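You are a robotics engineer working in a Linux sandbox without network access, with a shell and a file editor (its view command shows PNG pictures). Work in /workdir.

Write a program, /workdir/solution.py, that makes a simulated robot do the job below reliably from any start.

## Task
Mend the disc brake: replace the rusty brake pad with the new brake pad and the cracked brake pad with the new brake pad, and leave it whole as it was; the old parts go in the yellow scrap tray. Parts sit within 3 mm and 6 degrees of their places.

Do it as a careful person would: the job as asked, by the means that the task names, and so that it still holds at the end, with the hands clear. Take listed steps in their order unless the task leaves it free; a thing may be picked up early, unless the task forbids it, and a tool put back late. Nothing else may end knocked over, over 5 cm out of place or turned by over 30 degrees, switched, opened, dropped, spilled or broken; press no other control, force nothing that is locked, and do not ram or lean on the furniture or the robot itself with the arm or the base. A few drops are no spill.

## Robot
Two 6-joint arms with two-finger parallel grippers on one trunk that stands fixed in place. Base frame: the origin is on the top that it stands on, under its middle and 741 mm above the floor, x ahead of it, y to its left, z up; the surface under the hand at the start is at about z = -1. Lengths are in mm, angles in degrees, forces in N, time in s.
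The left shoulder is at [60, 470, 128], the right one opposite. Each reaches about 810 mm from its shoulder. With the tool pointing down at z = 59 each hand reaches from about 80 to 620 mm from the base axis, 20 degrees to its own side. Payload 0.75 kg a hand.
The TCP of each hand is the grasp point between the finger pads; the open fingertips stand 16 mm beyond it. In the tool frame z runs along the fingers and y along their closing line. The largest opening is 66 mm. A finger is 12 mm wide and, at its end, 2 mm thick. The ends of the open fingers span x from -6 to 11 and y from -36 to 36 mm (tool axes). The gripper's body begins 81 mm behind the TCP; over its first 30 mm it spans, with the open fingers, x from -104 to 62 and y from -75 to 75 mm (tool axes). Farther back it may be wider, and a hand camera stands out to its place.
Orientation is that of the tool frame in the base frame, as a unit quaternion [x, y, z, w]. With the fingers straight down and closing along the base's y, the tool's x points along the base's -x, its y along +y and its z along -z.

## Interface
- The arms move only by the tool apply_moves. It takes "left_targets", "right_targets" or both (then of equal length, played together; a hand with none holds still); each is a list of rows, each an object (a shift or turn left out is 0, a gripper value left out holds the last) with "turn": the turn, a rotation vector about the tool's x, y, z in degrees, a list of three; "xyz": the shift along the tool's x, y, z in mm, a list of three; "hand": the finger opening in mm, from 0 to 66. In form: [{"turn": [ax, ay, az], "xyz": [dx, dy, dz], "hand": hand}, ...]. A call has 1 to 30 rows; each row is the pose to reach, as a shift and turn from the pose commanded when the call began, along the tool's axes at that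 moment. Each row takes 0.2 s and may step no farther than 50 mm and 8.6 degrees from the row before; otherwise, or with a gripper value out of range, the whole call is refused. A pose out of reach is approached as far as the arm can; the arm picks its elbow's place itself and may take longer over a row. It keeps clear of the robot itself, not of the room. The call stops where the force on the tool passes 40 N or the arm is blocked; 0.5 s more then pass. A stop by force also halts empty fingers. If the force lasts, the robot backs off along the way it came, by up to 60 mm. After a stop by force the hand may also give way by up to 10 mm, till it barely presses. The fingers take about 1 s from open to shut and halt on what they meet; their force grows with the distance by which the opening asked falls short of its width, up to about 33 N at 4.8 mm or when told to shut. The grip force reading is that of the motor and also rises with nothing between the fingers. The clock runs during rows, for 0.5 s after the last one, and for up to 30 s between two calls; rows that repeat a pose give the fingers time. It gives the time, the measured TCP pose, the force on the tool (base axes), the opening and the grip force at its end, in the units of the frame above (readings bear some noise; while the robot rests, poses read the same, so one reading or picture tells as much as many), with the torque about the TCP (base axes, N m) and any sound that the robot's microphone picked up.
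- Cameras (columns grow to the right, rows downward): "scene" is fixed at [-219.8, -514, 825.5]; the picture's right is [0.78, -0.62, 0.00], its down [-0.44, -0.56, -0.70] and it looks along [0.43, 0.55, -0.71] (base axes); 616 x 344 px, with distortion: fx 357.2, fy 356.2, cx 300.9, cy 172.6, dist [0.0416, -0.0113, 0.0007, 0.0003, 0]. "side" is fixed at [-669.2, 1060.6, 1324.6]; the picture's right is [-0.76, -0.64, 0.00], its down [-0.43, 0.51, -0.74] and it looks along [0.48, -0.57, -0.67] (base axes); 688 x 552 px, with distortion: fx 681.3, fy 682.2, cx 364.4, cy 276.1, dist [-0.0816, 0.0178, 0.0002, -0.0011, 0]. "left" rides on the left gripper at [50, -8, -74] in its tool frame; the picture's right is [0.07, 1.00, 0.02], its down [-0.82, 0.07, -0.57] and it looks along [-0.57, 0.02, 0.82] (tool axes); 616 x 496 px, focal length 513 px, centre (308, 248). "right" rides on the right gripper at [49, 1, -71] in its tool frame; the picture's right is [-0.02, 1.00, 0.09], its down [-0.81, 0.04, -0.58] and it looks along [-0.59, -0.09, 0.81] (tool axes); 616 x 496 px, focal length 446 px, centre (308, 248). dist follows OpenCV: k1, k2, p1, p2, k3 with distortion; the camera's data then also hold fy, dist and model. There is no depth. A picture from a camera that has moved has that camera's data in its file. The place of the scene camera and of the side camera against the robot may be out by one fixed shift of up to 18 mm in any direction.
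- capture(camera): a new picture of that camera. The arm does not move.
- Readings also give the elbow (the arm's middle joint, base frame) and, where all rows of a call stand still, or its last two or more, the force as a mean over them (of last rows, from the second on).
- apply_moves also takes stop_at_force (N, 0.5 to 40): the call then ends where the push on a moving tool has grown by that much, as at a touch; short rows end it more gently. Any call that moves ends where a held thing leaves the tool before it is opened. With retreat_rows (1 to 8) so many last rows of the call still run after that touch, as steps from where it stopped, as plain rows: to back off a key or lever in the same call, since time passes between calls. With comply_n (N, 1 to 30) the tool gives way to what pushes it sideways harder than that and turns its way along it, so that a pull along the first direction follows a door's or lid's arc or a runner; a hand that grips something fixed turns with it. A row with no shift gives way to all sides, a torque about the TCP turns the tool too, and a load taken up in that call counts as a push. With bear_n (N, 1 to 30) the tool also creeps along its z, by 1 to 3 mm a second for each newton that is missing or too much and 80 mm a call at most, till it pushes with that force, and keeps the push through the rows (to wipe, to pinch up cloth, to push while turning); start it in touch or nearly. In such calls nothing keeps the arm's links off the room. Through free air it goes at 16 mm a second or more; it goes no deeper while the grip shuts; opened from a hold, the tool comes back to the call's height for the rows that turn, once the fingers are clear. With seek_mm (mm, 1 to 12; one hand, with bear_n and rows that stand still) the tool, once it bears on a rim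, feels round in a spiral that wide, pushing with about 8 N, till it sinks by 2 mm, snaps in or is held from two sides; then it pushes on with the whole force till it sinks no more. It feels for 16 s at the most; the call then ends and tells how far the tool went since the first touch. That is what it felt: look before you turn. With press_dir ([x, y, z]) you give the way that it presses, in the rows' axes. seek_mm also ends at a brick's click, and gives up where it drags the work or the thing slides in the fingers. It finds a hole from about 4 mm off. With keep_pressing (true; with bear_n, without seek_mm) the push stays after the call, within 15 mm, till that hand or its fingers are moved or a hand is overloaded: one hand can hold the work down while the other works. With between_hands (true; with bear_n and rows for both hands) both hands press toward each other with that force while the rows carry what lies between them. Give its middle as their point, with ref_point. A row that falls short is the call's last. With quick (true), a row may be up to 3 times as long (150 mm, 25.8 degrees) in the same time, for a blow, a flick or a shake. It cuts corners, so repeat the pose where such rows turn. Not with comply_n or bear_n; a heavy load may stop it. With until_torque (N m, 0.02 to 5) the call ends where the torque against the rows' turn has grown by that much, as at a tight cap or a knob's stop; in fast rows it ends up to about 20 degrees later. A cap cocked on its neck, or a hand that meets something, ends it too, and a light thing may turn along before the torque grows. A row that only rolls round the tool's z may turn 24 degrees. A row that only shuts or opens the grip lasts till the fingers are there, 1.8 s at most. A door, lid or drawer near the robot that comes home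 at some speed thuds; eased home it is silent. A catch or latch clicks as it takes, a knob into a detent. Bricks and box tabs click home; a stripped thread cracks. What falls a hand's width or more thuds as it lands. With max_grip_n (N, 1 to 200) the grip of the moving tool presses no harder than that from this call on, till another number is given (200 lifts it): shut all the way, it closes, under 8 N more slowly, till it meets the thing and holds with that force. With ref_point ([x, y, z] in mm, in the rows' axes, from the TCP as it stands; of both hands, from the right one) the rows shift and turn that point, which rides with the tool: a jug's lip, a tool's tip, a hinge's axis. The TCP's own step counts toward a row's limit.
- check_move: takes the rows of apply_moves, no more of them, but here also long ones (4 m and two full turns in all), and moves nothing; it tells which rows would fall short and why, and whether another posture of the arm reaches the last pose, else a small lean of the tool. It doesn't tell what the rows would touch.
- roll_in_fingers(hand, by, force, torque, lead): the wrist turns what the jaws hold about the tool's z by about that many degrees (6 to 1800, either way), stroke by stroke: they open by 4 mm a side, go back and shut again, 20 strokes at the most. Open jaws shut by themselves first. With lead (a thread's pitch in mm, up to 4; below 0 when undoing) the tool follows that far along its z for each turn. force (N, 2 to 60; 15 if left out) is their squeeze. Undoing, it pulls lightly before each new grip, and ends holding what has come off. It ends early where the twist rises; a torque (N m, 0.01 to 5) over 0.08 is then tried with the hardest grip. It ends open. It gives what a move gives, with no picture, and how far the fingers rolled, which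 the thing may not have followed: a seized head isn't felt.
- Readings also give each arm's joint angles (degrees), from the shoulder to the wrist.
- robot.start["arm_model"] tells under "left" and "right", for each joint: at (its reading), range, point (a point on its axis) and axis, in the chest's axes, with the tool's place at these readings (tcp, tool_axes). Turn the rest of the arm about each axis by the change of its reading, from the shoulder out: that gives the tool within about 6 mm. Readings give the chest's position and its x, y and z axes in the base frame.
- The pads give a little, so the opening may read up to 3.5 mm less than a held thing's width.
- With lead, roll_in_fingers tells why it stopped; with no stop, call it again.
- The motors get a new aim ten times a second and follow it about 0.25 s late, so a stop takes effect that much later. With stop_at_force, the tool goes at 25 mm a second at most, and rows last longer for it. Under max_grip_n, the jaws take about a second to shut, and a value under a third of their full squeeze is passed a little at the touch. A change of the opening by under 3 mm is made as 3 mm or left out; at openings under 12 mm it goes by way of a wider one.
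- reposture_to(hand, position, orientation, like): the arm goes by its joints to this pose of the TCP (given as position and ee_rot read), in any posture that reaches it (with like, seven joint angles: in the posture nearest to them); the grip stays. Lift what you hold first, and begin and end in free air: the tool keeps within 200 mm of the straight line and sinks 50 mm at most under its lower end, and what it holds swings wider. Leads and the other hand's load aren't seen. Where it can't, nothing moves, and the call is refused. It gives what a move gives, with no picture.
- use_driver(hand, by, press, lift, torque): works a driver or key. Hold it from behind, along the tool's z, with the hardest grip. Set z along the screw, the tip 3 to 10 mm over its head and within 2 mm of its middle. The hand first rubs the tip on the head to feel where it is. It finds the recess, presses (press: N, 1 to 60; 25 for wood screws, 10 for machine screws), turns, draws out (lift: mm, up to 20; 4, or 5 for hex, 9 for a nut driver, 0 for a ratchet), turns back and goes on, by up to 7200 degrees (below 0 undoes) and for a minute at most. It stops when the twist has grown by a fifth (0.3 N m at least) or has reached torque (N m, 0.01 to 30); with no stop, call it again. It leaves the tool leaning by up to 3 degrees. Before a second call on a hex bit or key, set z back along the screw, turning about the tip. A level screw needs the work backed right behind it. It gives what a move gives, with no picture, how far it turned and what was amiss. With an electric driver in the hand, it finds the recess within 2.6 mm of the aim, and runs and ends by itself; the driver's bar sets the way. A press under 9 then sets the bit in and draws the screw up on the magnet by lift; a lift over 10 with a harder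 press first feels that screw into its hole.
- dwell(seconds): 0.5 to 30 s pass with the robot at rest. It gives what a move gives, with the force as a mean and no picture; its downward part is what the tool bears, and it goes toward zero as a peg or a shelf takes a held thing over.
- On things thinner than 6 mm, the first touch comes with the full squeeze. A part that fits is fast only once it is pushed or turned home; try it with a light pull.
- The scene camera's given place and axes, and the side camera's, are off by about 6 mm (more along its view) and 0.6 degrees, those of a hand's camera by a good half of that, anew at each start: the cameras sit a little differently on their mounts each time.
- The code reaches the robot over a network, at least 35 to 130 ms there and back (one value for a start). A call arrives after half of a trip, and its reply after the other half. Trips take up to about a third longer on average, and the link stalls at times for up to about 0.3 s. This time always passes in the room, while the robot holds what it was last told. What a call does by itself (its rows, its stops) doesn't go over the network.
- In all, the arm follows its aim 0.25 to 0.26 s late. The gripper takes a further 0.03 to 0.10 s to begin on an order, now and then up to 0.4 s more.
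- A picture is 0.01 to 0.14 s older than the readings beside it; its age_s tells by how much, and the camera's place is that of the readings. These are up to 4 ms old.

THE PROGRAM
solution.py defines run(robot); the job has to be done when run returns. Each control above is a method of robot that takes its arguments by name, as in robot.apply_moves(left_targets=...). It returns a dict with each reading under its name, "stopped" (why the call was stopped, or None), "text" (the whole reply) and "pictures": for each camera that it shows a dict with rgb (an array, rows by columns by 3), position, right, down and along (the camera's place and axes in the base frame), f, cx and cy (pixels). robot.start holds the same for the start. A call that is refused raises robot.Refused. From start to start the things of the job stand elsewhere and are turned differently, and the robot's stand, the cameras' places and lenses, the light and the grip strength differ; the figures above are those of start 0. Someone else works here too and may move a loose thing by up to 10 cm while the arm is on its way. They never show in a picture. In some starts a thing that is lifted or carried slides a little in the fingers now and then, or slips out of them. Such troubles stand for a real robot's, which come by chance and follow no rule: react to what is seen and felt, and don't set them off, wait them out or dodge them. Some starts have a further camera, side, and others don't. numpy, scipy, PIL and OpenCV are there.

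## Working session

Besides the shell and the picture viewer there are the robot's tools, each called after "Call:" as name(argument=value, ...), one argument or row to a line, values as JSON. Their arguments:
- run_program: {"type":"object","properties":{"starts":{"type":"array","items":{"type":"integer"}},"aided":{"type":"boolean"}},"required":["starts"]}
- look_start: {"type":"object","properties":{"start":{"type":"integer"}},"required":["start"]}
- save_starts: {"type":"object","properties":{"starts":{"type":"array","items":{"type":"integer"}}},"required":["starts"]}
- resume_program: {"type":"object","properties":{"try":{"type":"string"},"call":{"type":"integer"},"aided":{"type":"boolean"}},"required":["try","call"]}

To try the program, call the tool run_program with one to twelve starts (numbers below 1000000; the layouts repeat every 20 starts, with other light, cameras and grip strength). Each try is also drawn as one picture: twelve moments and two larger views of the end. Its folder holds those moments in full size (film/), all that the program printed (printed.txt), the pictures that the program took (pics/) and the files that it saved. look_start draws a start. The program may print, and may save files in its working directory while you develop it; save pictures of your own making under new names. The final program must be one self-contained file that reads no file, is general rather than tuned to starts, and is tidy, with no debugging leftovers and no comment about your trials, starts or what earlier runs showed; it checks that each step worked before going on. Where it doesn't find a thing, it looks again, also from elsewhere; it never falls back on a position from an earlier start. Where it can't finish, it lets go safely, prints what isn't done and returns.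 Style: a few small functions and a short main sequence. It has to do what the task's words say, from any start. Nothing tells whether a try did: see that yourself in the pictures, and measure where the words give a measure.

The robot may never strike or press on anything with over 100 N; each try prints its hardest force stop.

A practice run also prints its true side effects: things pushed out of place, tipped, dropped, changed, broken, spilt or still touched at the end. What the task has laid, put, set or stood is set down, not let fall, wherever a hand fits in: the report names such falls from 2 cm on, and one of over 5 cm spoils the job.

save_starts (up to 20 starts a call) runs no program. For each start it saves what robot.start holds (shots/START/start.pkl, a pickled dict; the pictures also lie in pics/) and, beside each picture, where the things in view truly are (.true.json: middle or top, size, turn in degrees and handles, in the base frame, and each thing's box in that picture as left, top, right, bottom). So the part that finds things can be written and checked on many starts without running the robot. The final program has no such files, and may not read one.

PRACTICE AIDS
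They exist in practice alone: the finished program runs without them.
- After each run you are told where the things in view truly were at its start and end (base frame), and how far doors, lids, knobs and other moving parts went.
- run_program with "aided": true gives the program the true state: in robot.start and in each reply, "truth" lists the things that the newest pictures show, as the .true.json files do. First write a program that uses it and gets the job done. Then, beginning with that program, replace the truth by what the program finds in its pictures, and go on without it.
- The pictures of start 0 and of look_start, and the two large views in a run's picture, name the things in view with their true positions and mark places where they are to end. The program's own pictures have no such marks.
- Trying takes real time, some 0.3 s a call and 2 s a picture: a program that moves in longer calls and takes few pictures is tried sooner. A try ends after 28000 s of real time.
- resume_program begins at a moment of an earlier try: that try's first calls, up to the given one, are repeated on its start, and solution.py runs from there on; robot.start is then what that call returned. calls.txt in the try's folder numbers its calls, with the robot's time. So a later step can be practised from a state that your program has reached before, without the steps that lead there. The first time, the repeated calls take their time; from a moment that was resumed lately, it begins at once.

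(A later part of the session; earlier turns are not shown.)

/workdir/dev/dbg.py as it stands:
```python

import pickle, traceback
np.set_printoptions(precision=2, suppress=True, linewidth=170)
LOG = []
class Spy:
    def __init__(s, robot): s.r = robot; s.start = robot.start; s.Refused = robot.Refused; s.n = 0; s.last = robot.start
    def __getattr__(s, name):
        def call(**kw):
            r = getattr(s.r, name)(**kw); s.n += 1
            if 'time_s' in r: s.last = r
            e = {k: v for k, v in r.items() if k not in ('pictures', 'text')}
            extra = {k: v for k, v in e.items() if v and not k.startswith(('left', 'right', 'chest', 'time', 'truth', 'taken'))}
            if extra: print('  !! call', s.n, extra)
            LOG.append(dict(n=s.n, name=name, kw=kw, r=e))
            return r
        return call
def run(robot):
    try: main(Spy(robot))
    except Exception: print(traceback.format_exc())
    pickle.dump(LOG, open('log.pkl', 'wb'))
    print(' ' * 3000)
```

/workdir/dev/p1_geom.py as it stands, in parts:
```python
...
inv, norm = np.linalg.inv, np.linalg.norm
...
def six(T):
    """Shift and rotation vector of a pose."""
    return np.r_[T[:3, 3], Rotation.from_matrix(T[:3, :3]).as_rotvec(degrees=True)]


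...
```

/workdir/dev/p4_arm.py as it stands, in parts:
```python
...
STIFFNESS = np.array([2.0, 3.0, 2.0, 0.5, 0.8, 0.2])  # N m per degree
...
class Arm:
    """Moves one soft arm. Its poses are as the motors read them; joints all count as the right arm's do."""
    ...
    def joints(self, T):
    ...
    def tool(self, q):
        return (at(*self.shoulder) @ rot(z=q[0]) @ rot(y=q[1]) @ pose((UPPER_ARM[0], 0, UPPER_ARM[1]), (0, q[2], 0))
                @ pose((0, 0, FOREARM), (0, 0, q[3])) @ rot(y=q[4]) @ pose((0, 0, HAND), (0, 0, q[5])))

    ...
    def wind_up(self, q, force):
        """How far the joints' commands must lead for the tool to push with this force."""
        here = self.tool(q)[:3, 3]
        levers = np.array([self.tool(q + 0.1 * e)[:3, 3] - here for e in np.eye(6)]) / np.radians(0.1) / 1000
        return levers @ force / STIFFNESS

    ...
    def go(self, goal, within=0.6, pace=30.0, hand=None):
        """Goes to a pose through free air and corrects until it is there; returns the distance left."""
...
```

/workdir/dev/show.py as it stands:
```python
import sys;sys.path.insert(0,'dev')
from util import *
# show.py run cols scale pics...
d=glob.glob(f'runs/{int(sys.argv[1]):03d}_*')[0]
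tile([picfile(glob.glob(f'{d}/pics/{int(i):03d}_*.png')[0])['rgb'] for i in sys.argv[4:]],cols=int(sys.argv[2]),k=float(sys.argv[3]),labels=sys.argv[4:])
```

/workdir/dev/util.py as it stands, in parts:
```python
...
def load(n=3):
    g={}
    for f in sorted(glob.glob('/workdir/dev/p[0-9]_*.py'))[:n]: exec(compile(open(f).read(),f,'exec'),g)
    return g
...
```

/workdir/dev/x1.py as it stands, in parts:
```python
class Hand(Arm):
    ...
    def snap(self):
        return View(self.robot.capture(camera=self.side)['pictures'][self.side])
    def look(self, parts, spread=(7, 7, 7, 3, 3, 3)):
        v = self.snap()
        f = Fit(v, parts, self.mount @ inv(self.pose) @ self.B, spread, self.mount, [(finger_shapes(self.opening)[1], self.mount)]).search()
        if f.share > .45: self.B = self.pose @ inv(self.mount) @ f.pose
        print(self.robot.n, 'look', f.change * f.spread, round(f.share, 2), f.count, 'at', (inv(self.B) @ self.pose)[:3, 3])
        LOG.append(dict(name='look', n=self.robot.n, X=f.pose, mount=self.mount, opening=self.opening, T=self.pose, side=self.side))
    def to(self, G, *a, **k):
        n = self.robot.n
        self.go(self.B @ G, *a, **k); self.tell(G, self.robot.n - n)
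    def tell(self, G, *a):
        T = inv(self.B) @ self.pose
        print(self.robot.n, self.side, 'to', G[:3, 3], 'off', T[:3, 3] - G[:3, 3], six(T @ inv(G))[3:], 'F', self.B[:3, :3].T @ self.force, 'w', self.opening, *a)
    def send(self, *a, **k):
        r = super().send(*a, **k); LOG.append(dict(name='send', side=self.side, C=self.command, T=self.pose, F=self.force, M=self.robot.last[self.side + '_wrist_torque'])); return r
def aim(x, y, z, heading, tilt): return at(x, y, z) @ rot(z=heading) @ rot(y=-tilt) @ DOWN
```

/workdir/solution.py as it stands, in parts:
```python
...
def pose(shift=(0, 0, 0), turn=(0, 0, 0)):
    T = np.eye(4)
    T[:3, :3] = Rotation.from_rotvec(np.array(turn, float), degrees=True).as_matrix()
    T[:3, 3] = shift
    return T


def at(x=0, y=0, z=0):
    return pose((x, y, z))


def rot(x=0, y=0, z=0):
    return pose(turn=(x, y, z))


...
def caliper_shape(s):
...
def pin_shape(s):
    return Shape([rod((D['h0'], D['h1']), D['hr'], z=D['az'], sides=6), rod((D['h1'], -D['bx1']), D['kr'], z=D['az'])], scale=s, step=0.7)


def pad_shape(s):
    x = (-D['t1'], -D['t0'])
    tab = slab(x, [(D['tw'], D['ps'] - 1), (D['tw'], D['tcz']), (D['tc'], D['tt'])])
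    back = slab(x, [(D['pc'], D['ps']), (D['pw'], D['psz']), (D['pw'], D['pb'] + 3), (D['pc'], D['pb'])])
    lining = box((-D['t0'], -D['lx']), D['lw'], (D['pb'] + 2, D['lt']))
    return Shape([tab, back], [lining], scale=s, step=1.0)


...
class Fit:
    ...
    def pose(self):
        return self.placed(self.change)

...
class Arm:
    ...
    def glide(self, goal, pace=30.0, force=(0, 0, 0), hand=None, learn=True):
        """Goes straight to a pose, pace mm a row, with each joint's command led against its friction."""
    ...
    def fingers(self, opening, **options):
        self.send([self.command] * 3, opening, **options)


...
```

View /workdir/pics/a.png

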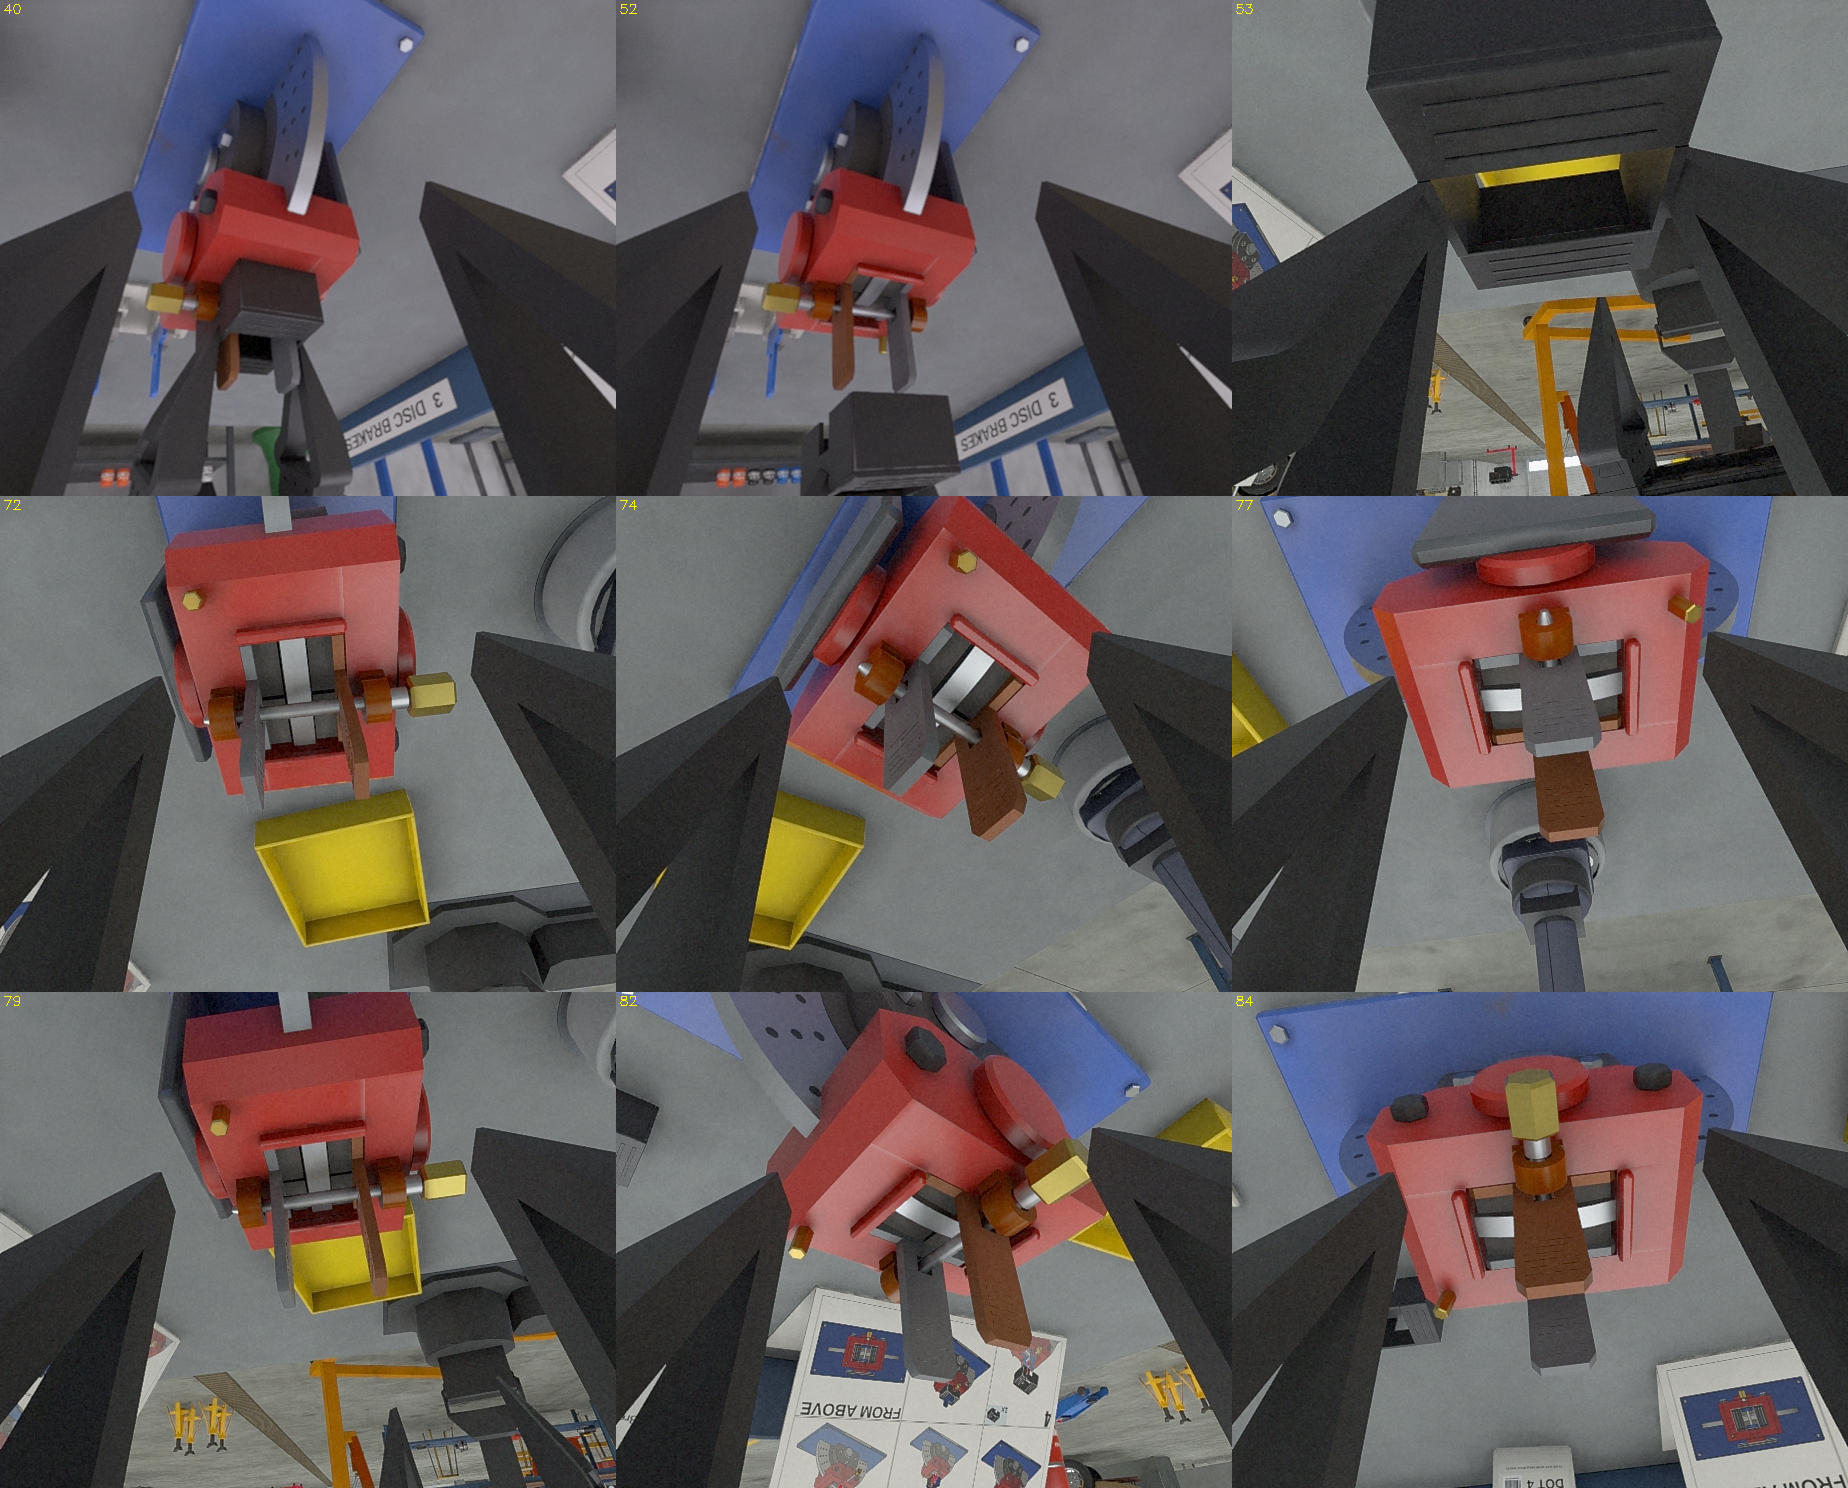

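```bash
cd /workdir; cat > dev/t3.py <<'EOF'
import sys,time;sys.path.insert(0,'dev')
from util import *
g=load(4);globals().update(g)
L=pickle.load(open(glob.glob(f'runs/{int(sys.argv[1]):03d}_*/log.pkl')[0],'rb'))
class R: start=pickle.load(open('shots/7/start.pkl','rb'))
for side in('right','left'):
  a=Arm(R,side);E=[];TAU=[];Q=[]
  for l in L:
    if l['name']=='send' and l['side']==side:
        q=a.joints(l['T']);e=a.joints(l['C'])-q;T=a.tool(q)
        J=np.array([np.r_[(a.tool(q+.01*k)-T)[:3,3]/1000,np.radians(six(a.tool(q+.01*k)@inv(T))[3:])] for k in np.eye(6)])/np.radians(.01)
        E.append(e);TAU.append(-J@np.r_[l['F'],l['M']])
  E=np.array(E);TAU=np.array(TAU)
  if len(E)<5:continue
  for j in range(6):
    c=np.polyfit(E[:,j],TAU[:,j],1);print(side,j,c.round(3).tolist(),np.std(np.polyval(c,E[:,j])-TAU[:,j]).round(3),np.percentile(E[:,j],[0,10,90,100]))
EOF
python3 dev/t3.py 4
```

```text
right 0 [0.602, 0.117] 0.233 [-0.82 -0.58  0.19  0.29]
right 1 [0.75, -0.044] 0.703 [-1.33 -1.1   0.24  0.31]
right 2 [1.496, -0.347] 0.763 [-0.85 -0.66  0.76  0.93]
right 3 [-0.044, 0.031] 0.142 [-0.27  0.02  0.68  0.98]
right 4 [-0.191, -0.194] 0.671 [-0.88 -0.6   0.18  0.28]
right 5 [0.082, 0.019] 0.044 [-0.77 -0.6   0.33  0.52]
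```

```bash
cd /workdir; cat > dev/x2.py <<'EOF'
def main(robot):
    R, L = Hand(robot, 'right'), Hand(robot, 'left')
    s = 1.0
    R.B = L.B = at(219.6,-26.4,135)@rot(z=-2)
    cal, pin, p1, p2 = parts = [(caliper_shape(s), at()), (pin_shape(s), at()), (pad_shape(s), at()), (pad_shape(s), rot(z=180))]
    L.to(aim(-50, 115, 55, -90, 35), 5); L.look(parts); R.look(parts)
    R.to(aim(-50, 0, 50, 0, 0)); R.look(parts)
    G = aim(-48.5, 0, 17, 0, 0)
    R.to(at(z=8) @ G, hand=40); R.look(parts); R.to(G); L.snap()
    R.fingers(0); R.tell(G); R.look(parts); L.snap()
    C = R.command
    for d in [(10, 0, 0), (20, 0, 0), (0, 0, 0), (0, 8, 0), (0, -8, 0), (0, 0, 0), (0, 0, -5), (0, 0, 0)]:
        R.send([at(*d) @ C] * 2); R.tell(G, d, R.joints(R.command) - R.joints(R.pose), robot.last['right_wrist_torque'])
    for x in (2, 4, 6, 8, 10, 13, 16, 20, 25, 30, 40, 50, 57, 61):
        R.glide(R.B @ at(x=-x) @ G, 5, learn=False); R.tell(at(x=-x) @ G, R.joints(R.command) - R.joints(R.pose))
    L.snap(); R.snap()
    R.fingers(30); L.snap(); R.snap()
    robot.dwell(seconds=30); L.snap()
    print([t for t in LOG[-1]['r']['truth'] if 'pin' in t['name']])
    robot.dwell(seconds=30); robot.dwell(seconds=30); L.snap()
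    print([t for t in LOG[-1]['r']['truth'] if 'pin' in t['name']])
EOF
cat dev/p[1-4]_*.py dev/x1.py dev/x2.py dev/dbg.py > solution.py
cat > dev/last.sh <<'EOF'
cd /workdir; d=$(ls -d runs/* | tail -1); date; echo $d; cat $d/printed.txt | grep -v '^ *$' | grep -v -e '^left_' -e '^chest'; ls $d/pics | grep png | sed 's/.png//' | tr '\n' ' '
EOF
```

```text
(no output)
```

Call:
resume_program(
  try="004_start7",
  call=73,
  aided=true,
)

```text
start 7: the program ran to its end; ended at 220 s after 64 calls; force stops 0; side effects: none; picture: runs/005_start7/film.png
truly, at the start (base frame, mm): new brake pad middle [160.0, -284.0, 54.0], turned -92.0 degrees; new brake pad middle [218.0, -286.0, 54.0], turned -92.0 degrees; pad pin middle [209.0, -26.0, 145.0], turned -92.0 degrees; pad cover middle [220.0, -26.0, 152.0], turned -92.0 degrees; rusty brake pad middle [207.0, -26.0, 142.0], turned -92.0 degrees; cracked brake pad middle [232.0, -27.0, 142.0], turned 88.0 degrees; yellow scrap tray top [205.0, 268.0, 3.0], turned -84.0 degrees; scrap tray middle [205.0, 268.0, 16.0], turned -84.0 degrees; leaflet middle [589.0, 263.0, 127.0], turned -87.0 degrees; brake cleaner can middle [674.0, 579.0, 99.0], turned -115.0 degrees
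truly, at the end (base frame, mm): new brake pad middle [160.0, -284.0, 54.0], turned -92.0 degrees; new brake pad middle [218.0, -286.0, 54.0], turned -92.0 degrees; pad pin middle [205.0, -26.0, 145.0], turned -92.0 degrees; pad cover middle [372.0, -165.0, 16.0], turned -92.0 degrees; rusty brake pad middle [207.0, -26.0, 142.0], turned -92.0 degrees; cracked brake pad middle [233.0, -27.0, 142.0], turned 88.0 degrees; yellow scrap tray top [205.0, 268.0, 3.0], turned -84.0 degrees; scrap tray middle [205.0, 268.0, 16.0], turned -84.0 degrees; leaflet middle [589.0, 263.0, 127.0], turned -87.0 degrees
```

```bash
bash /workdir/dev/last.sh
```

```text
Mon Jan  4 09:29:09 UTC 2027
runs/005_start7
right mount [ 0.47  2.14 -0.34 -0.03  0.48 -0.36] 0.9848484848484849
left mount [ 2.52  1.48 -4.39 -0.24  0.12 -0.15] 1.0
4 left to [-50. 115.  55.] off [ 0.46 -0.06  4.2 ] [-0.99 -0.5   0.2 ] F [1.68 0.66 2.5 ] w 65.9 2
5 look [-13.07  -4.46  -5.16  -1.59  -3.82  -2.94] 0.68 1282 at [-44.47 123.01  47.95]
6 look [-7.62  0.09  4.82  2.56 -3.87 -0.34] 0.76 1340 at [-51.36   2.49  73.08]
11 right to [-50.   0.  50.] off [-0.32  0.47  0.15] [ 0.06  0.08 -0.04] F [1.45 4.49 1.3 ] w 65.9 5
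12 look [ 1.41  0.69 -0.3   0.08 -0.03 -0.41] 0.75 1229 at [-48.92  -0.23  49.84]
19 right to [-48.5   0.   25. ] off [0.31 0.36 0.14] [ 0.15 -0.12 -0.22] F [ 1.35  5.45 -0.34] w 39.9 7
20 look [ 1.42  0.8   0.07  0.02  0.21 -0.2 ] 0.71 1021 at [-46.77  -0.45  25.21]
28 right to [-48.5   0.   17. ] off [0.56 0.37 1.2 ] [ 0.19 -0.11  0.04] F [1.41 7.79 0.98] w 39.9 8
30 right to [-48.5   0.   17. ] off [0.37 0.06 1.2 ] [0.07 0.   0.04] F [2.02 5.62 0.43] w 13.0
31 look [ 0.63  0.4  -0.21 -0.05 -0.05 -0.26] 0.72 643 at [-47.5   -0.35  17.99]
33 right to [-48.5   0.   17. ] off [ 1.   -0.25  1.  ] [0.03 0.16 0.13] F [-1.07  3.4  -0.27] w 12.8 (10, 0, 0) [-0.55 -1.01  0.71 -0.28 -0.08 -0.71] [0.09, -0.15, -0.02]
34 right to [-48.5   0.   17. ] off [ 1.11 -0.06  1.3 ] [0.04 0.72 0.72] F [-6.24 -4.88 -0.12] w 12.8 (20, 0, 0) [-1.5  -0.61  0.17 -0.85 -0.13 -1.05] [0.02, -0.14, -0.22]
35 right to [-48.5   0.   17. ] off [1.08 0.07 0.8 ] [ 0.25  0.16 -0.1 ] F [ 2.66 10.83  0.43] w 12.8 (0, 0, 0) [ 0.69 -1.4   1.28 -0.3   0.05  0.3 ] [-0.07, 0.05, 0.16]
36 right to [-48.5   0.   17. ] off [1.13 0.13 1.61] [-0.45  0.05 -0.43] F [-1.89 -8.91 -0.49] w 12.8 (0, 8, 0) [ 0.79 -0.26 -0.36 -0.04 -0.11  0.02] [0.02, -0.06, 0.12]
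37 right to [-48.5   0.   17. ] off [ 0.8  -0.74  0.88] [ 1.97 -0.39 -0.4 ] F [ 5.63 20.27  0.57] w 13.0 (0, -8, 0) [ 0.38 -1.52  1.46 -0.12  1.76 -0.32] [-0.06, 0.14, 0.12]
38 right to [-48.5   0.   17. ] off [ 0.91 -0.55  1.09] [ 1.28 -0.28 -0.38] F [ 2.3   2.48 -1.04] w 13.0 (0, 0, 0) [ 0.59 -0.47 -0.11 -0.08  1.59 -0.13] [0.25, 0.0, 0.11]
39 right to [-48.5   0.   17. ] off [ 0.91 -0.55  1.09] [ 1.28 -0.28 -0.38] F [ 3.03  3.95 -0.22] w 13.0 (0, 0, -5) [ 0.59 -0.34  0.66 -0.08  0.7  -0.06] [-0.06, 0.02, 0.14]
40 right to [-48.5   0.   17. ] off [ 0.91 -0.55  1.09] [ 1.28 -0.28 -0.38] F [ 2.69  7.05 -0.05] w 13.0 (0, 0, 0) [ 0.59 -0.47 -0.11 -0.08  1.59 -0.13] [0.13, 0.0, 0.16]
41 right to [-50.5   0.   17. ] off [ 3.01 -0.45  1.09] [ 0.48 -0.18 -0.12] F [ 0.08 -3.52  0.33] w 12.8 [ 0.93  0.56 -0.04  0.    0.44 -0.7 ]
42 right to [-52.5   0.   17. ] off [ 5.   -0.25  1.  ] [ 0.48 -0.29 -0.35] F [ 1.67 -1.58  2.13] w 12.8 [1.11 0.45 0.14 0.15 0.4  0.21]
43 right to [-54.5   0.   17. ] off [ 6.97 -0.13  0.6 ] [ 0.47 -0.28 -0.69] F [3.46 2.27 6.  ] w 12.8 [1.35 0.32 1.18 0.15 0.39 0.1 ]
44 right to [-56.5   0.   17. ] off [ 8.97 -0.13  0.6 ] [ 0.46 -0.39 -0.81] F [5.08 3.04 4.92] w 13.0 [1.55 0.05 1.44 0.27 0.37 0.17]
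45 right to [-58.5   0.   17. ] off [10.86 -0.22  0.5 ] [ 0.92 -0.73 -1.06] F [7.55 8.06 0.88] w 13.0 [ 1.68 -0.7   0.96  0.52  1.06  0.01]
46 right to [-61.5   0.   17. ] off [13.87 -0.13  0.61] [ 0.91 -0.84 -1.18] F [ 5.04 -1.14  0.12] w 13.0 [1.99 0.45 0.15 0.64 0.98 0.2 ]
47 right to [-64.5   0.   17. ] off [16.87 -0.23  0.6 ] [ 0.79 -0.83 -1.4 ] F [8.63 4.54 5.97] w 13.0 [2.35 0.28 1.5  0.67 0.75 0.34]
48 right to [-68.5   0.   17. ] off [20.77 -0.23  0.51] [ 0.9  -1.17 -1.64] F [10.68 13.6   1.03] w 13.0 [ 2.69 -1.38  1.54  1.    0.92  0.4 ]
49 right to [-73.5   0.   17. ] off [25.6  -0.75  0.9 ] [ 1.35 -1.5  -2.13] F [11.96  7.6  -0.73] w 13.2 [ 3.18 -1.07  1.19  1.28  1.49  0.37]
50 right to [-78.5   0.   17. ] off [30.59 -0.44  0.81] [ 1.21 -1.84 -2.7 ] F [12.89  4.8   3.69] w 13.2 [3.63 0.3  1.54 1.66 1.27 0.21]
51 right to [-88.5   0.   17. ] off [40.49 -0.74  0.7 ] [ 1.43 -2.16 -3.29] F [16.83 17.32  2.51] w 13.4 [ 4.73 -1.03  1.76  2.01  1.49  0.68]
52 right to [-98.5   0.   17. ] off [50.19 -0.85  0.82] [ 1.96 -2.83 -4.47] F [18.82  9.14  0.3 ] w 13.7 [5.68 0.01 1.48 2.66 2.19 0.34]
53 right to [-105.5    0.    17. ] off [54.87 -0.27  0.7 ] [ 1.38 -3.16 -4.92] F [19.2   4.83  0.47] w 13.7 [ 6.07 -0.03  1.61  3.11  1.35  0.26]
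54 right to [-109.5    0.    17. ] off [57.81 -0.91  1.14] [ 2.06 -3.38 -5.29] F [22.01 10.97  0.57] w 13.9 [ 6.39 -0.05  1.52  3.27  2.26  0.15]
[{'name': 'pad pin', 'centre': [205.0, -26.0, 145.0], 'size': [14.0, 16.0, 98.0], 'yaw': -92.0, 'tilt': 90, 'foot_top_z': [136.0, 153.0]}]
[{'name': 'pad pin', 'centre': [205.0, -26.0, 145.0], 'size': [14.0, 16.0, 98.0], 'yaw': -92.0, 'tilt': 90, 'foot_top_z': [136.0, 153.0]}]
085_right 086_right 087_left 091_left 092_right 099_right 108_right 118_left 121_right 122_left 150_left 151_right 153_left 154_right 157_left 162_left 
```

```bash
cd /workdir; python3 dev/t3.py 5; python3 dev/show.py 5 3 1 122 150 151
```

```text
right 0 [1.269, -0.389] 0.396 [-1.5  -0.15  3.49  6.39]
right 1 [0.796, 0.829] 0.693 [-1.56 -1.42  0.32  0.56]
right 2 [2.398, -0.657] 1.042 [-0.36  0.01  1.52  1.76]
right 3 [1.171, 0.248] 0.214 [-0.85 -0.28  1.55  3.27]
right 4 [1.074, 0.599] 0.975 [-0.58 -0.28  1.56  2.26]
right 5 [0.317, 0.168] 0.092 [-1.07 -0.9   0.32  0.68]
```

View /workdir/pics/a.png

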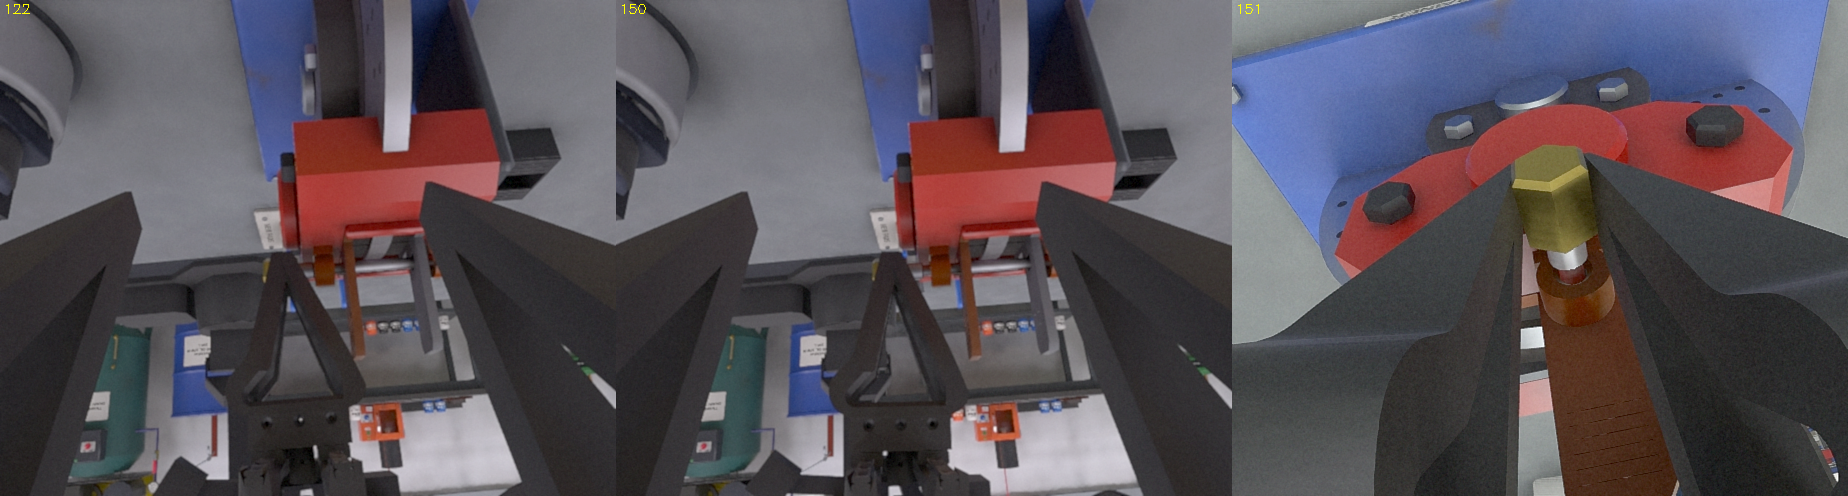

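```bash
cd /workdir; sed -i 's/^STIFFNESS = .*/STIFFNESS = np.array([1.3, 4.0, 3.5, 1.2, 1.2, 0.3])  # N m per degree/' dev/p4_arm.py; cat > dev/x2.py <<'EOF'
def main(robot):
    R, L = Hand(robot, 'right'), Hand(robot, 'left')
    s = 1.0
    R.B = L.B = at(219.6,-26.4,135)@rot(z=-2)
    cal, pin, p1, p2 = parts = [(caliper_shape(s), at()), (pin_shape(s), at()), (pad_shape(s), at()), (pad_shape(s), rot(z=180))]
    L.go(aim(400, 60, 150, -50, 0), 5, hand=0); L.go(aim(400, 60, 25, -50, 0), 3); C = L.command
    for z in range(0, 60, 3):
        L.send([at(z=-z) @ C] * 3); q = L.joints(L.pose)
        print(z, L.pose[:3, 3], L.force, L.joints(L.command) - q, L.wind_up(q, -np.array(robot.last['left_mean force'])) * STIFFNESS)
        if L.force[2] > 28: break
    L.go(aim(400, 60, 200, -50, 0), 5, hand=66)
    L.to(aim(-50, 115, 75, -70, 25), 5); L.look(parts); R.look(parts)
    R.to(aim(-50, 0, 50, 0, 0), 2); R.look(parts)
    G = aim(-48.5, 0, 17, 0, 0)
    R.to(at(z=4) @ G, 1, hand=40); R.look(parts); R.to(G)
    R.fingers(0); R.tell(G)
    for f in (3, 6, 8, 10, 12, 14, 16, 18, 20, 22, 24, 26, 28, 30):
        x = (inv(R.B) @ R.pose)[0, 3] - G[0, 3]
        if x < -12: break
        R.glide(R.B @ at(x=x) @ G, 5, force=R.B[:3, :3] @ [-f, 0, 0], learn=False); R.tell(G, f, R.joints(R.command) - R.joints(R.pose))
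    L.snap()
    for k in range(14):
        x = max((inv(R.B) @ R.pose)[0, 3] - G[0, 3] - 8, -60)
        R.glide(R.B @ at(x=x) @ G, 5, learn=False); R.tell(G, x, R.joints(R.command) - R.joints(R.pose))
    L.snap(); R.snap()
    R.fingers(30); L.snap(); R.snap()
    robot.dwell(seconds=30); L.snap()
    print([t for t in LOG[-1]['r']['truth'] if 'pin' in t['name']])
    robot.dwell(seconds=30); robot.dwell(seconds=30); L.snap()
    print([t for t in LOG[-1]['r']['truth'] if 'pin' in t['name']])
EOF
cat dev/p[1-4]_*.py dev/x1.py dev/x2.py dev/dbg.py > solution.py
```

```text
(no output)
```

Call:
resume_program(
  try="004_start7",
  call=73,
  aided=true,
)

```text
start 7: the program ran to its end; ended at 240 s after 92 calls; force stops 0; side effects: none; picture: runs/006_start7/film.png
truly, at the start (base frame, mm): new brake pad middle [160.0, -284.0, 54.0], turned -92.0 degrees; new brake pad middle [218.0, -286.0, 54.0], turned -92.0 degrees; pad pin middle [209.0, -26.0, 145.0], turned -92.0 degrees; pad cover middle [220.0, -26.0, 152.0], turned -92.0 degrees; rusty brake pad middle [207.0, -26.0, 142.0], turned -92.0 degrees; cracked brake pad middle [232.0, -27.0, 142.0], turned 88.0 degrees; yellow scrap tray top [205.0, 268.0, 3.0], turned -84.0 degrees; scrap tray middle [205.0, 268.0, 16.0], turned -84.0 degrees; leaflet middle [589.0, 263.0, 127.0], turned -87.0 degrees; brake cleaner can middle [674.0, 579.0, 99.0], turned -115.0 degrees
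truly, at the end (base frame, mm): new brake pad middle [160.0, -284.0, 54.0], turned -92.0 degrees; new brake pad middle [218.0, -286.0, 54.0], turned -92.0 degrees; pad pin middle [181.0, -25.0, 145.0], turned -92.0 degrees; pad cover middle [372.0, -165.0, 16.0], turned -92.0 degrees; rusty brake pad middle [207.0, -26.0, 142.0], turned -92.0 degrees; cracked brake pad middle [233.0, -27.0, 142.0], turned 88.0 degrees; yellow scrap tray top [205.0, 268.0, 3.0], turned -84.0 degrees; scrap tray middle [205.0, 268.0, 16.0], turned -84.0 degrees; leaflet middle [589.0, 263.0, 127.0], turned -87.0 degrees
```

```bash
bash /workdir/dev/last.sh
```

```text
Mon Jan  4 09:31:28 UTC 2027
runs/006_start7
right mount [ 0.51  2.18 -0.26  0.06  0.47 -0.38] 0.9797979797979798
left mount [ 2.51  1.31 -4.27 -0.22  0.14 -0.15] 1.0
0 [401.4  59.1  26.3] [ 6.6 -7.2 -0.8] [-0.55 -1.78  2.82  1.56 -0.84 -0.8 ] [-0.23  0.24  2.22 -0.08  1.82  0.  ]
3 [401.3  59.2  25.7] [ 5.4 -6.9 -0.6] [-0.55 -1.58  2.94  1.56 -1.15 -0.81] [-0.32  0.39  2.08 -0.11  1.62  0.  ]
6 [400.7  58.9  23.7] [ 6.  -5.7  0. ] [-0.46 -1.39  2.79  1.52 -1.09 -0.72] [-0.04  0.56  1.97 -0.01  1.45  0.  ]
9 [400.6  59.   22.5] [ 4.7 -5.1 -0.4] [-0.48 -1.11  2.63  1.58 -1.06 -0.77] [-0.05  0.71  1.89 -0.02  1.3   0.  ]
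12 [400.8  58.2  20.8] [ 3.1 -4.9  0.4] [-0.45 -0.98  2.65  1.59 -0.96 -0.74] [-0.21  0.67  1.74 -0.08  1.19  0.  ]
15 [400.1  58.2  19.1] [ 4.9 -3.8  0.4] [-0.39 -0.78  2.54  1.59 -1.05 -0.7 ] [-0.21  0.74  1.77 -0.08  1.18  0.  ]
18 [400.7  57.5  18.7] [ 4.7 -3.5  3.4] [-0.39 -0.59  2.71  1.6  -1.16 -0.82] [-0.16  1.72  2.05 -0.06  0.97  0.  ]
21 [400.6  57.5  18.7] [ 2.8 -4.6  7.1] [-0.35 -0.18  2.57  1.5  -1.21 -0.65] [-0.28  4.03  3.55 -0.1   1.2   0.  ]
24 [400.6  57.5  18.6] [-0.4 -0.1  6. ] [-0.35  0.04  2.74  1.5  -1.6  -0.66] [-0.24  3.82  2.05 -0.08  0.02  0.  ]
27 [400.6  57.5  18.5] [ 0.5  0.6 11.6] [-0.35  0.27  2.9   1.51 -1.99 -0.67] [-0.23  6.23  3.53 -0.08  0.19  0.  ]
30 [400.5  57.5  18.4] [-0.6  1.8 13.9] [-0.32  0.6   2.88  1.46 -2.2  -0.64] [-0.13  7.25  3.6  -0.05 -0.22  0.  ]
33 [400.5  57.6  18.4] [-2.3  3.2 16.9] [-0.33  1.06  2.64  1.47 -2.16 -0.66] [ 0.05  8.42  3.74  0.01 -0.61  0.  ]
36 [400.5  57.6  18.3] [-8.2  8.7 18.8] [-0.33  1.3   2.77  1.47 -2.54 -0.67] [ 0.05  8.64  2.52  0.02 -1.75  0.  ]
39 [400.5  57.5  18.2] [-6.6  6.8 19.8] [-0.32  1.53  2.94  1.48 -2.93 -0.67] [-0.02  9.48  2.9  -0.01 -1.81  0.  ]
42 [400.5  57.5  18.2] [-6.2  7.7 23.4] [-0.32  1.79  3.07  1.48 -3.32 -0.68] [ 0.26 11.52  3.91  0.09 -1.87  0.  ]
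45 [400.3  57.5  18. ] [-6.4  9.2 26.6] [-0.31  2.06  3.13  1.48 -3.65 -0.68] [ 0.06 12.8   4.29  0.02 -2.13  0.  ]
48 [400.3  57.5  17.9] [-8.5  9.5 29.6] [-0.33  2.43  3.03  1.55 -3.77 -0.73] [ 0.24 14.59  4.8   0.09 -2.48  0.  ]
32 left to [-50. 115.  75.] off [ 0.2  -1.17  2.9 ] [-0.56 -0.44  0.07] F [-0.97  4.97 -3.9 ] w 65.9 4
33 look [ -9.47 -12.7   -6.46   1.21  -3.66  -2.77] 0.72 1588 at [-39.32 123.94  68.92]
34 look [-6.89 -0.38  3.59  2.53 -3.99 -0.98] 0.76 1334 at [-50.53   3.06  71.86]
36 right to [-50.   0.  50.] off [ 1.46 -0.52  0.19] [-0.16  0.06 -0.33] F [ 0.89  2.16 -0.97] w 65.9 2
37 look [0.75 1.37 1.17 0.13 0.17 0.33] 0.74 1242 at [-47.79  -1.88  51.35]
45 right to [-48.5   0.   21. ] off [ 0.78  0.64 -1.14] [-0.14 -0.23  0.  ] F [ 0.39  1.04 -2.79] w 39.9 8
46 look [ 1.86  1.13 -0.41 -0.01  0.13 -0.39] 0.71 957 at [-45.86  -0.51  19.46]
54 right to [-48.5   0.   17. ] off [ 0.18 -0.75 -1.6 ] [-0.61  0.1  -0.25] F [ 0.16 -1.62  0.42] w 39.9 8
55 right to [-48.5   0.   17. ] off [-0.06 -0.15 -3.67] [-0.49 -0.01 -0.26] F [0.96 2.44 1.66] w 13.0
56 right to [-48.5   0.   17. ] off [-0.25  0.13 -3.34] [-0.25 -0.02  0.08] F [ 3.99  3.06 -4.12] w 12.8 3 [ 1.14 -1.64 -0.27  0.2   0.08 -0.87]
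57 right to [-48.5   0.   17. ] off [-0.15  0.03 -3.35] [-0.25 -0.02  0.08] F [ 5.72  1.05 -7.44] w 12.8 6 [ 2.25 -1.61 -0.22  0.69  0.2  -0.23]
58 right to [-48.5   0.   17. ] off [-0.14  0.12 -3.25] [-0.37 -0.13 -0.15] F [ 8.64  0.77 -8.95] w 12.8 8 [ 2.88 -1.68 -0.04  1.14  0.11 -0.53]
59 right to [-48.5   0.   17. ] off [-0.15  0.03 -3.35] [-0.37 -0.14  0.08] F [ 9.73  0.74 -6.01] w 12.8 10 [ 3.33 -1.65 -0.06  1.47  0.22 -0.91]
60 right to [-48.5   0.   17. ] off [-0.14  0.02 -3.25] [-0.36 -0.14  0.19] F [  7.93  -3.36 -15.01] w 12.8 12 [ 4.01 -1.63 -0.01  1.8   0.27 -0.7 ]
61 right to [-48.5   0.   17. ] off [-0.05  0.03 -3.36] [-0.36 -0.14  0.19] F [ 11.88   0.38 -10.18] w 12.8 14 [ 4.71 -1.62  0.02  2.13  0.36 -0.02]
62 right to [-48.5   0.   17. ] off [-0.05 -0.07 -3.36] [-0.37 -0.14  0.08] F [ 14.23  -4.47 -10.76] w 12.8 16 [ 5.39 -1.59  0.02  2.45  0.43 -0.14]
63 right to [-48.5   0.   17. ] off [-0.05 -0.07 -3.36] [-0.48 -0.14  0.08] F [ 14.54  -4.29 -12.27] w 12.8 18 [ 6.06 -1.66  0.19  2.8   0.35 -0.81]
64 right to [-48.5   0.   17. ] off [-0.04 -0.17 -3.37] [-0.48 -0.14  0.2 ] F [ 17.45  -2.55 -10.07] w 12.8 20 [ 6.75 -1.62  0.19  3.12  0.42 -0.74]
65 right to [-48.5   0.   17. ] off [-0.04 -0.17 -3.37] [-0.59 -0.14  0.08] F [ 18.76  -3.72 -10.31] w 12.8 22 [ 7.43 -1.69  0.36  3.47  0.33 -0.15]
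66 right to [-48.5   0.   17. ] off [-9.21  0.14 -2.46] [-0.9  -0.05  1.24] F [18.62  0.95 -3.26] w 13.0 24 [ 7.   -1.59  0.98  3.73 -0.03 -0.82]
67 right to [-48.5   0.   17. ] off [-26.98   0.71  -1.19] [-0.9   0.06  1.48] F [18.74  2.14 -0.9 ] w 13.0 26 [ 6.67 -1.43  1.39  3.89 -0.19 -0.86]
69 right to [-48.5   0.   17. ] off [-28.29   0.39  -1.33] [-0.02 -0.59 -0.06] F [ 4.72 10.98  0.21] w 13.0 -34.98225744003102 [ 1.03 -1.65  1.27  0.25 -0.15  0.34]
70 right to [-48.5   0.   17. ] off [-28.29   0.3   -1.43] [ 0.32 -0.47 -0.07] F [ 3.54  6.97 -2.11] w 13.0 -36.28753735637639 [ 1.26 -1.44  0.95  0.1   0.34  0.57]
71 right to [-48.5   0.   17. ] off [-28.36   0.67  -0.81] [ 0.43 -0.69 -0.31] F [ 1.24 -2.32 -9.62] w 13.0 -36.2923766826834 [ 1.16 -1.24 -0.17  0.3   0.38  0.21]
72 right to [-48.5   0.   17. ] off [-28.36   0.87  -0.8 ] [ 0.43 -0.69 -0.42] F [ 2.73  0.42 -5.77] w 13.0 -36.359987595208 [ 1.16 -0.77 -0.1   0.3   0.35  0.1 ]
73 right to [-48.5   0.   17. ] off [-28.36   0.87  -0.8 ] [ 0.42 -0.8  -0.54] F [ 2.82  0.7  -7.47] w 13.0 -36.36312295112515 [ 1.11 -1.37  0.33  0.41  0.37 -0.08]
74 right to [-48.5   0.   17. ] off [-28.46   0.76  -0.8 ] [ 0.42 -0.8  -0.54] F [ 2.85  2.56 -6.48] w 13.0 -36.36312295112515 [ 1.1  -1.23  0.07  0.41  0.38 -0.25]
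75 right to [-48.5   0.   17. ] off [-28.46   0.76  -0.8 ] [ 0.42 -0.8  -0.54] F [ 1.95 -2.69 -7.98] w 13.0 -36.461337499450394 [ 1.11 -0.94 -0.14  0.41  0.38 -0.23]
76 right to [-48.5   0.   17. ] off [-28.46   0.76  -0.8 ] [ 0.42 -0.8  -0.54] F [ 1.64 -2.22 -9.54] w 13.0 -36.461337499450394 [ 1.11 -0.94 -0.14  0.41  0.38 -0.23]
77 right to [-48.5   0.   17. ] off [-28.46   0.76  -0.8 ] [ 0.42 -0.8  -0.54] F [ 1.73 -1.22 -9.5 ] w 13.0 -36.461337499450394 [ 1.11 -0.94 -0.14  0.41  0.38 -0.23]
78 right to [-48.5   0.   17. ] off [-28.46   0.86  -0.79] [ 0.42 -0.8  -0.54] F [ 2.23 -1.81 -9.56] w 13.0 -36.461337499450394 [ 1.11 -0.96 -0.11  0.41  0.37 -0.23]
79 right to [-48.5   0.   17. ] off [-28.46   0.86  -0.79] [ 0.42 -0.8  -0.54] F [ 2.93  0.21 -7.5 ] w 13.0 -36.46290517740897 [ 1.11 -1.24  0.11  0.41  0.37 -0.24]
80 right to [-48.5   0.   17. ] off [-28.46   0.86  -0.69] [ 0.42 -0.8  -0.54] F [  2.2   -1.73 -13.26] w 13.0 -36.46290517740897 [ 1.11 -1.24  0.12  0.41  0.35 -0.24]
81 right to [-48.5   0.   17. ] off [-28.46   0.86  -0.69] [ 0.42 -0.8  -0.54] F [ 2.34  4.76 -4.44] w 13.0 -36.45649817314339 [ 1.11 -1.2   0.29  0.41  0.35 -0.23]
82 right to [-48.5   0.   17. ] off [-28.46   0.96  -0.69] [ 0.42 -0.8  -0.54] F [ 2.19  0.22 -8.06] w 13.0 -36.45649817314339 [ 1.11 -1.22  0.32  0.41  0.34 -0.23]
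[{'name': 'pad pin', 'centre': [181.0, -25.0, 145.0], 'size': [14.0, 16.0, 98.0], 'yaw': -92.0, 'tilt': 90, 'foot_top_z': [137.0, 154.0]}]
[{'name': 'pad pin', 'centre': [181.0, -25.0, 145.0], 'size': [14.0, 16.0, 98.0], 'yaw': -92.0, 'tilt': 90, 'foot_top_z': [137.0, 154.0]}]
086_right 087_right 088_left 125_left 126_right 129_right 140_right 164_left 181_left 182_right 184_left 185_right 188_left 193_left 
```

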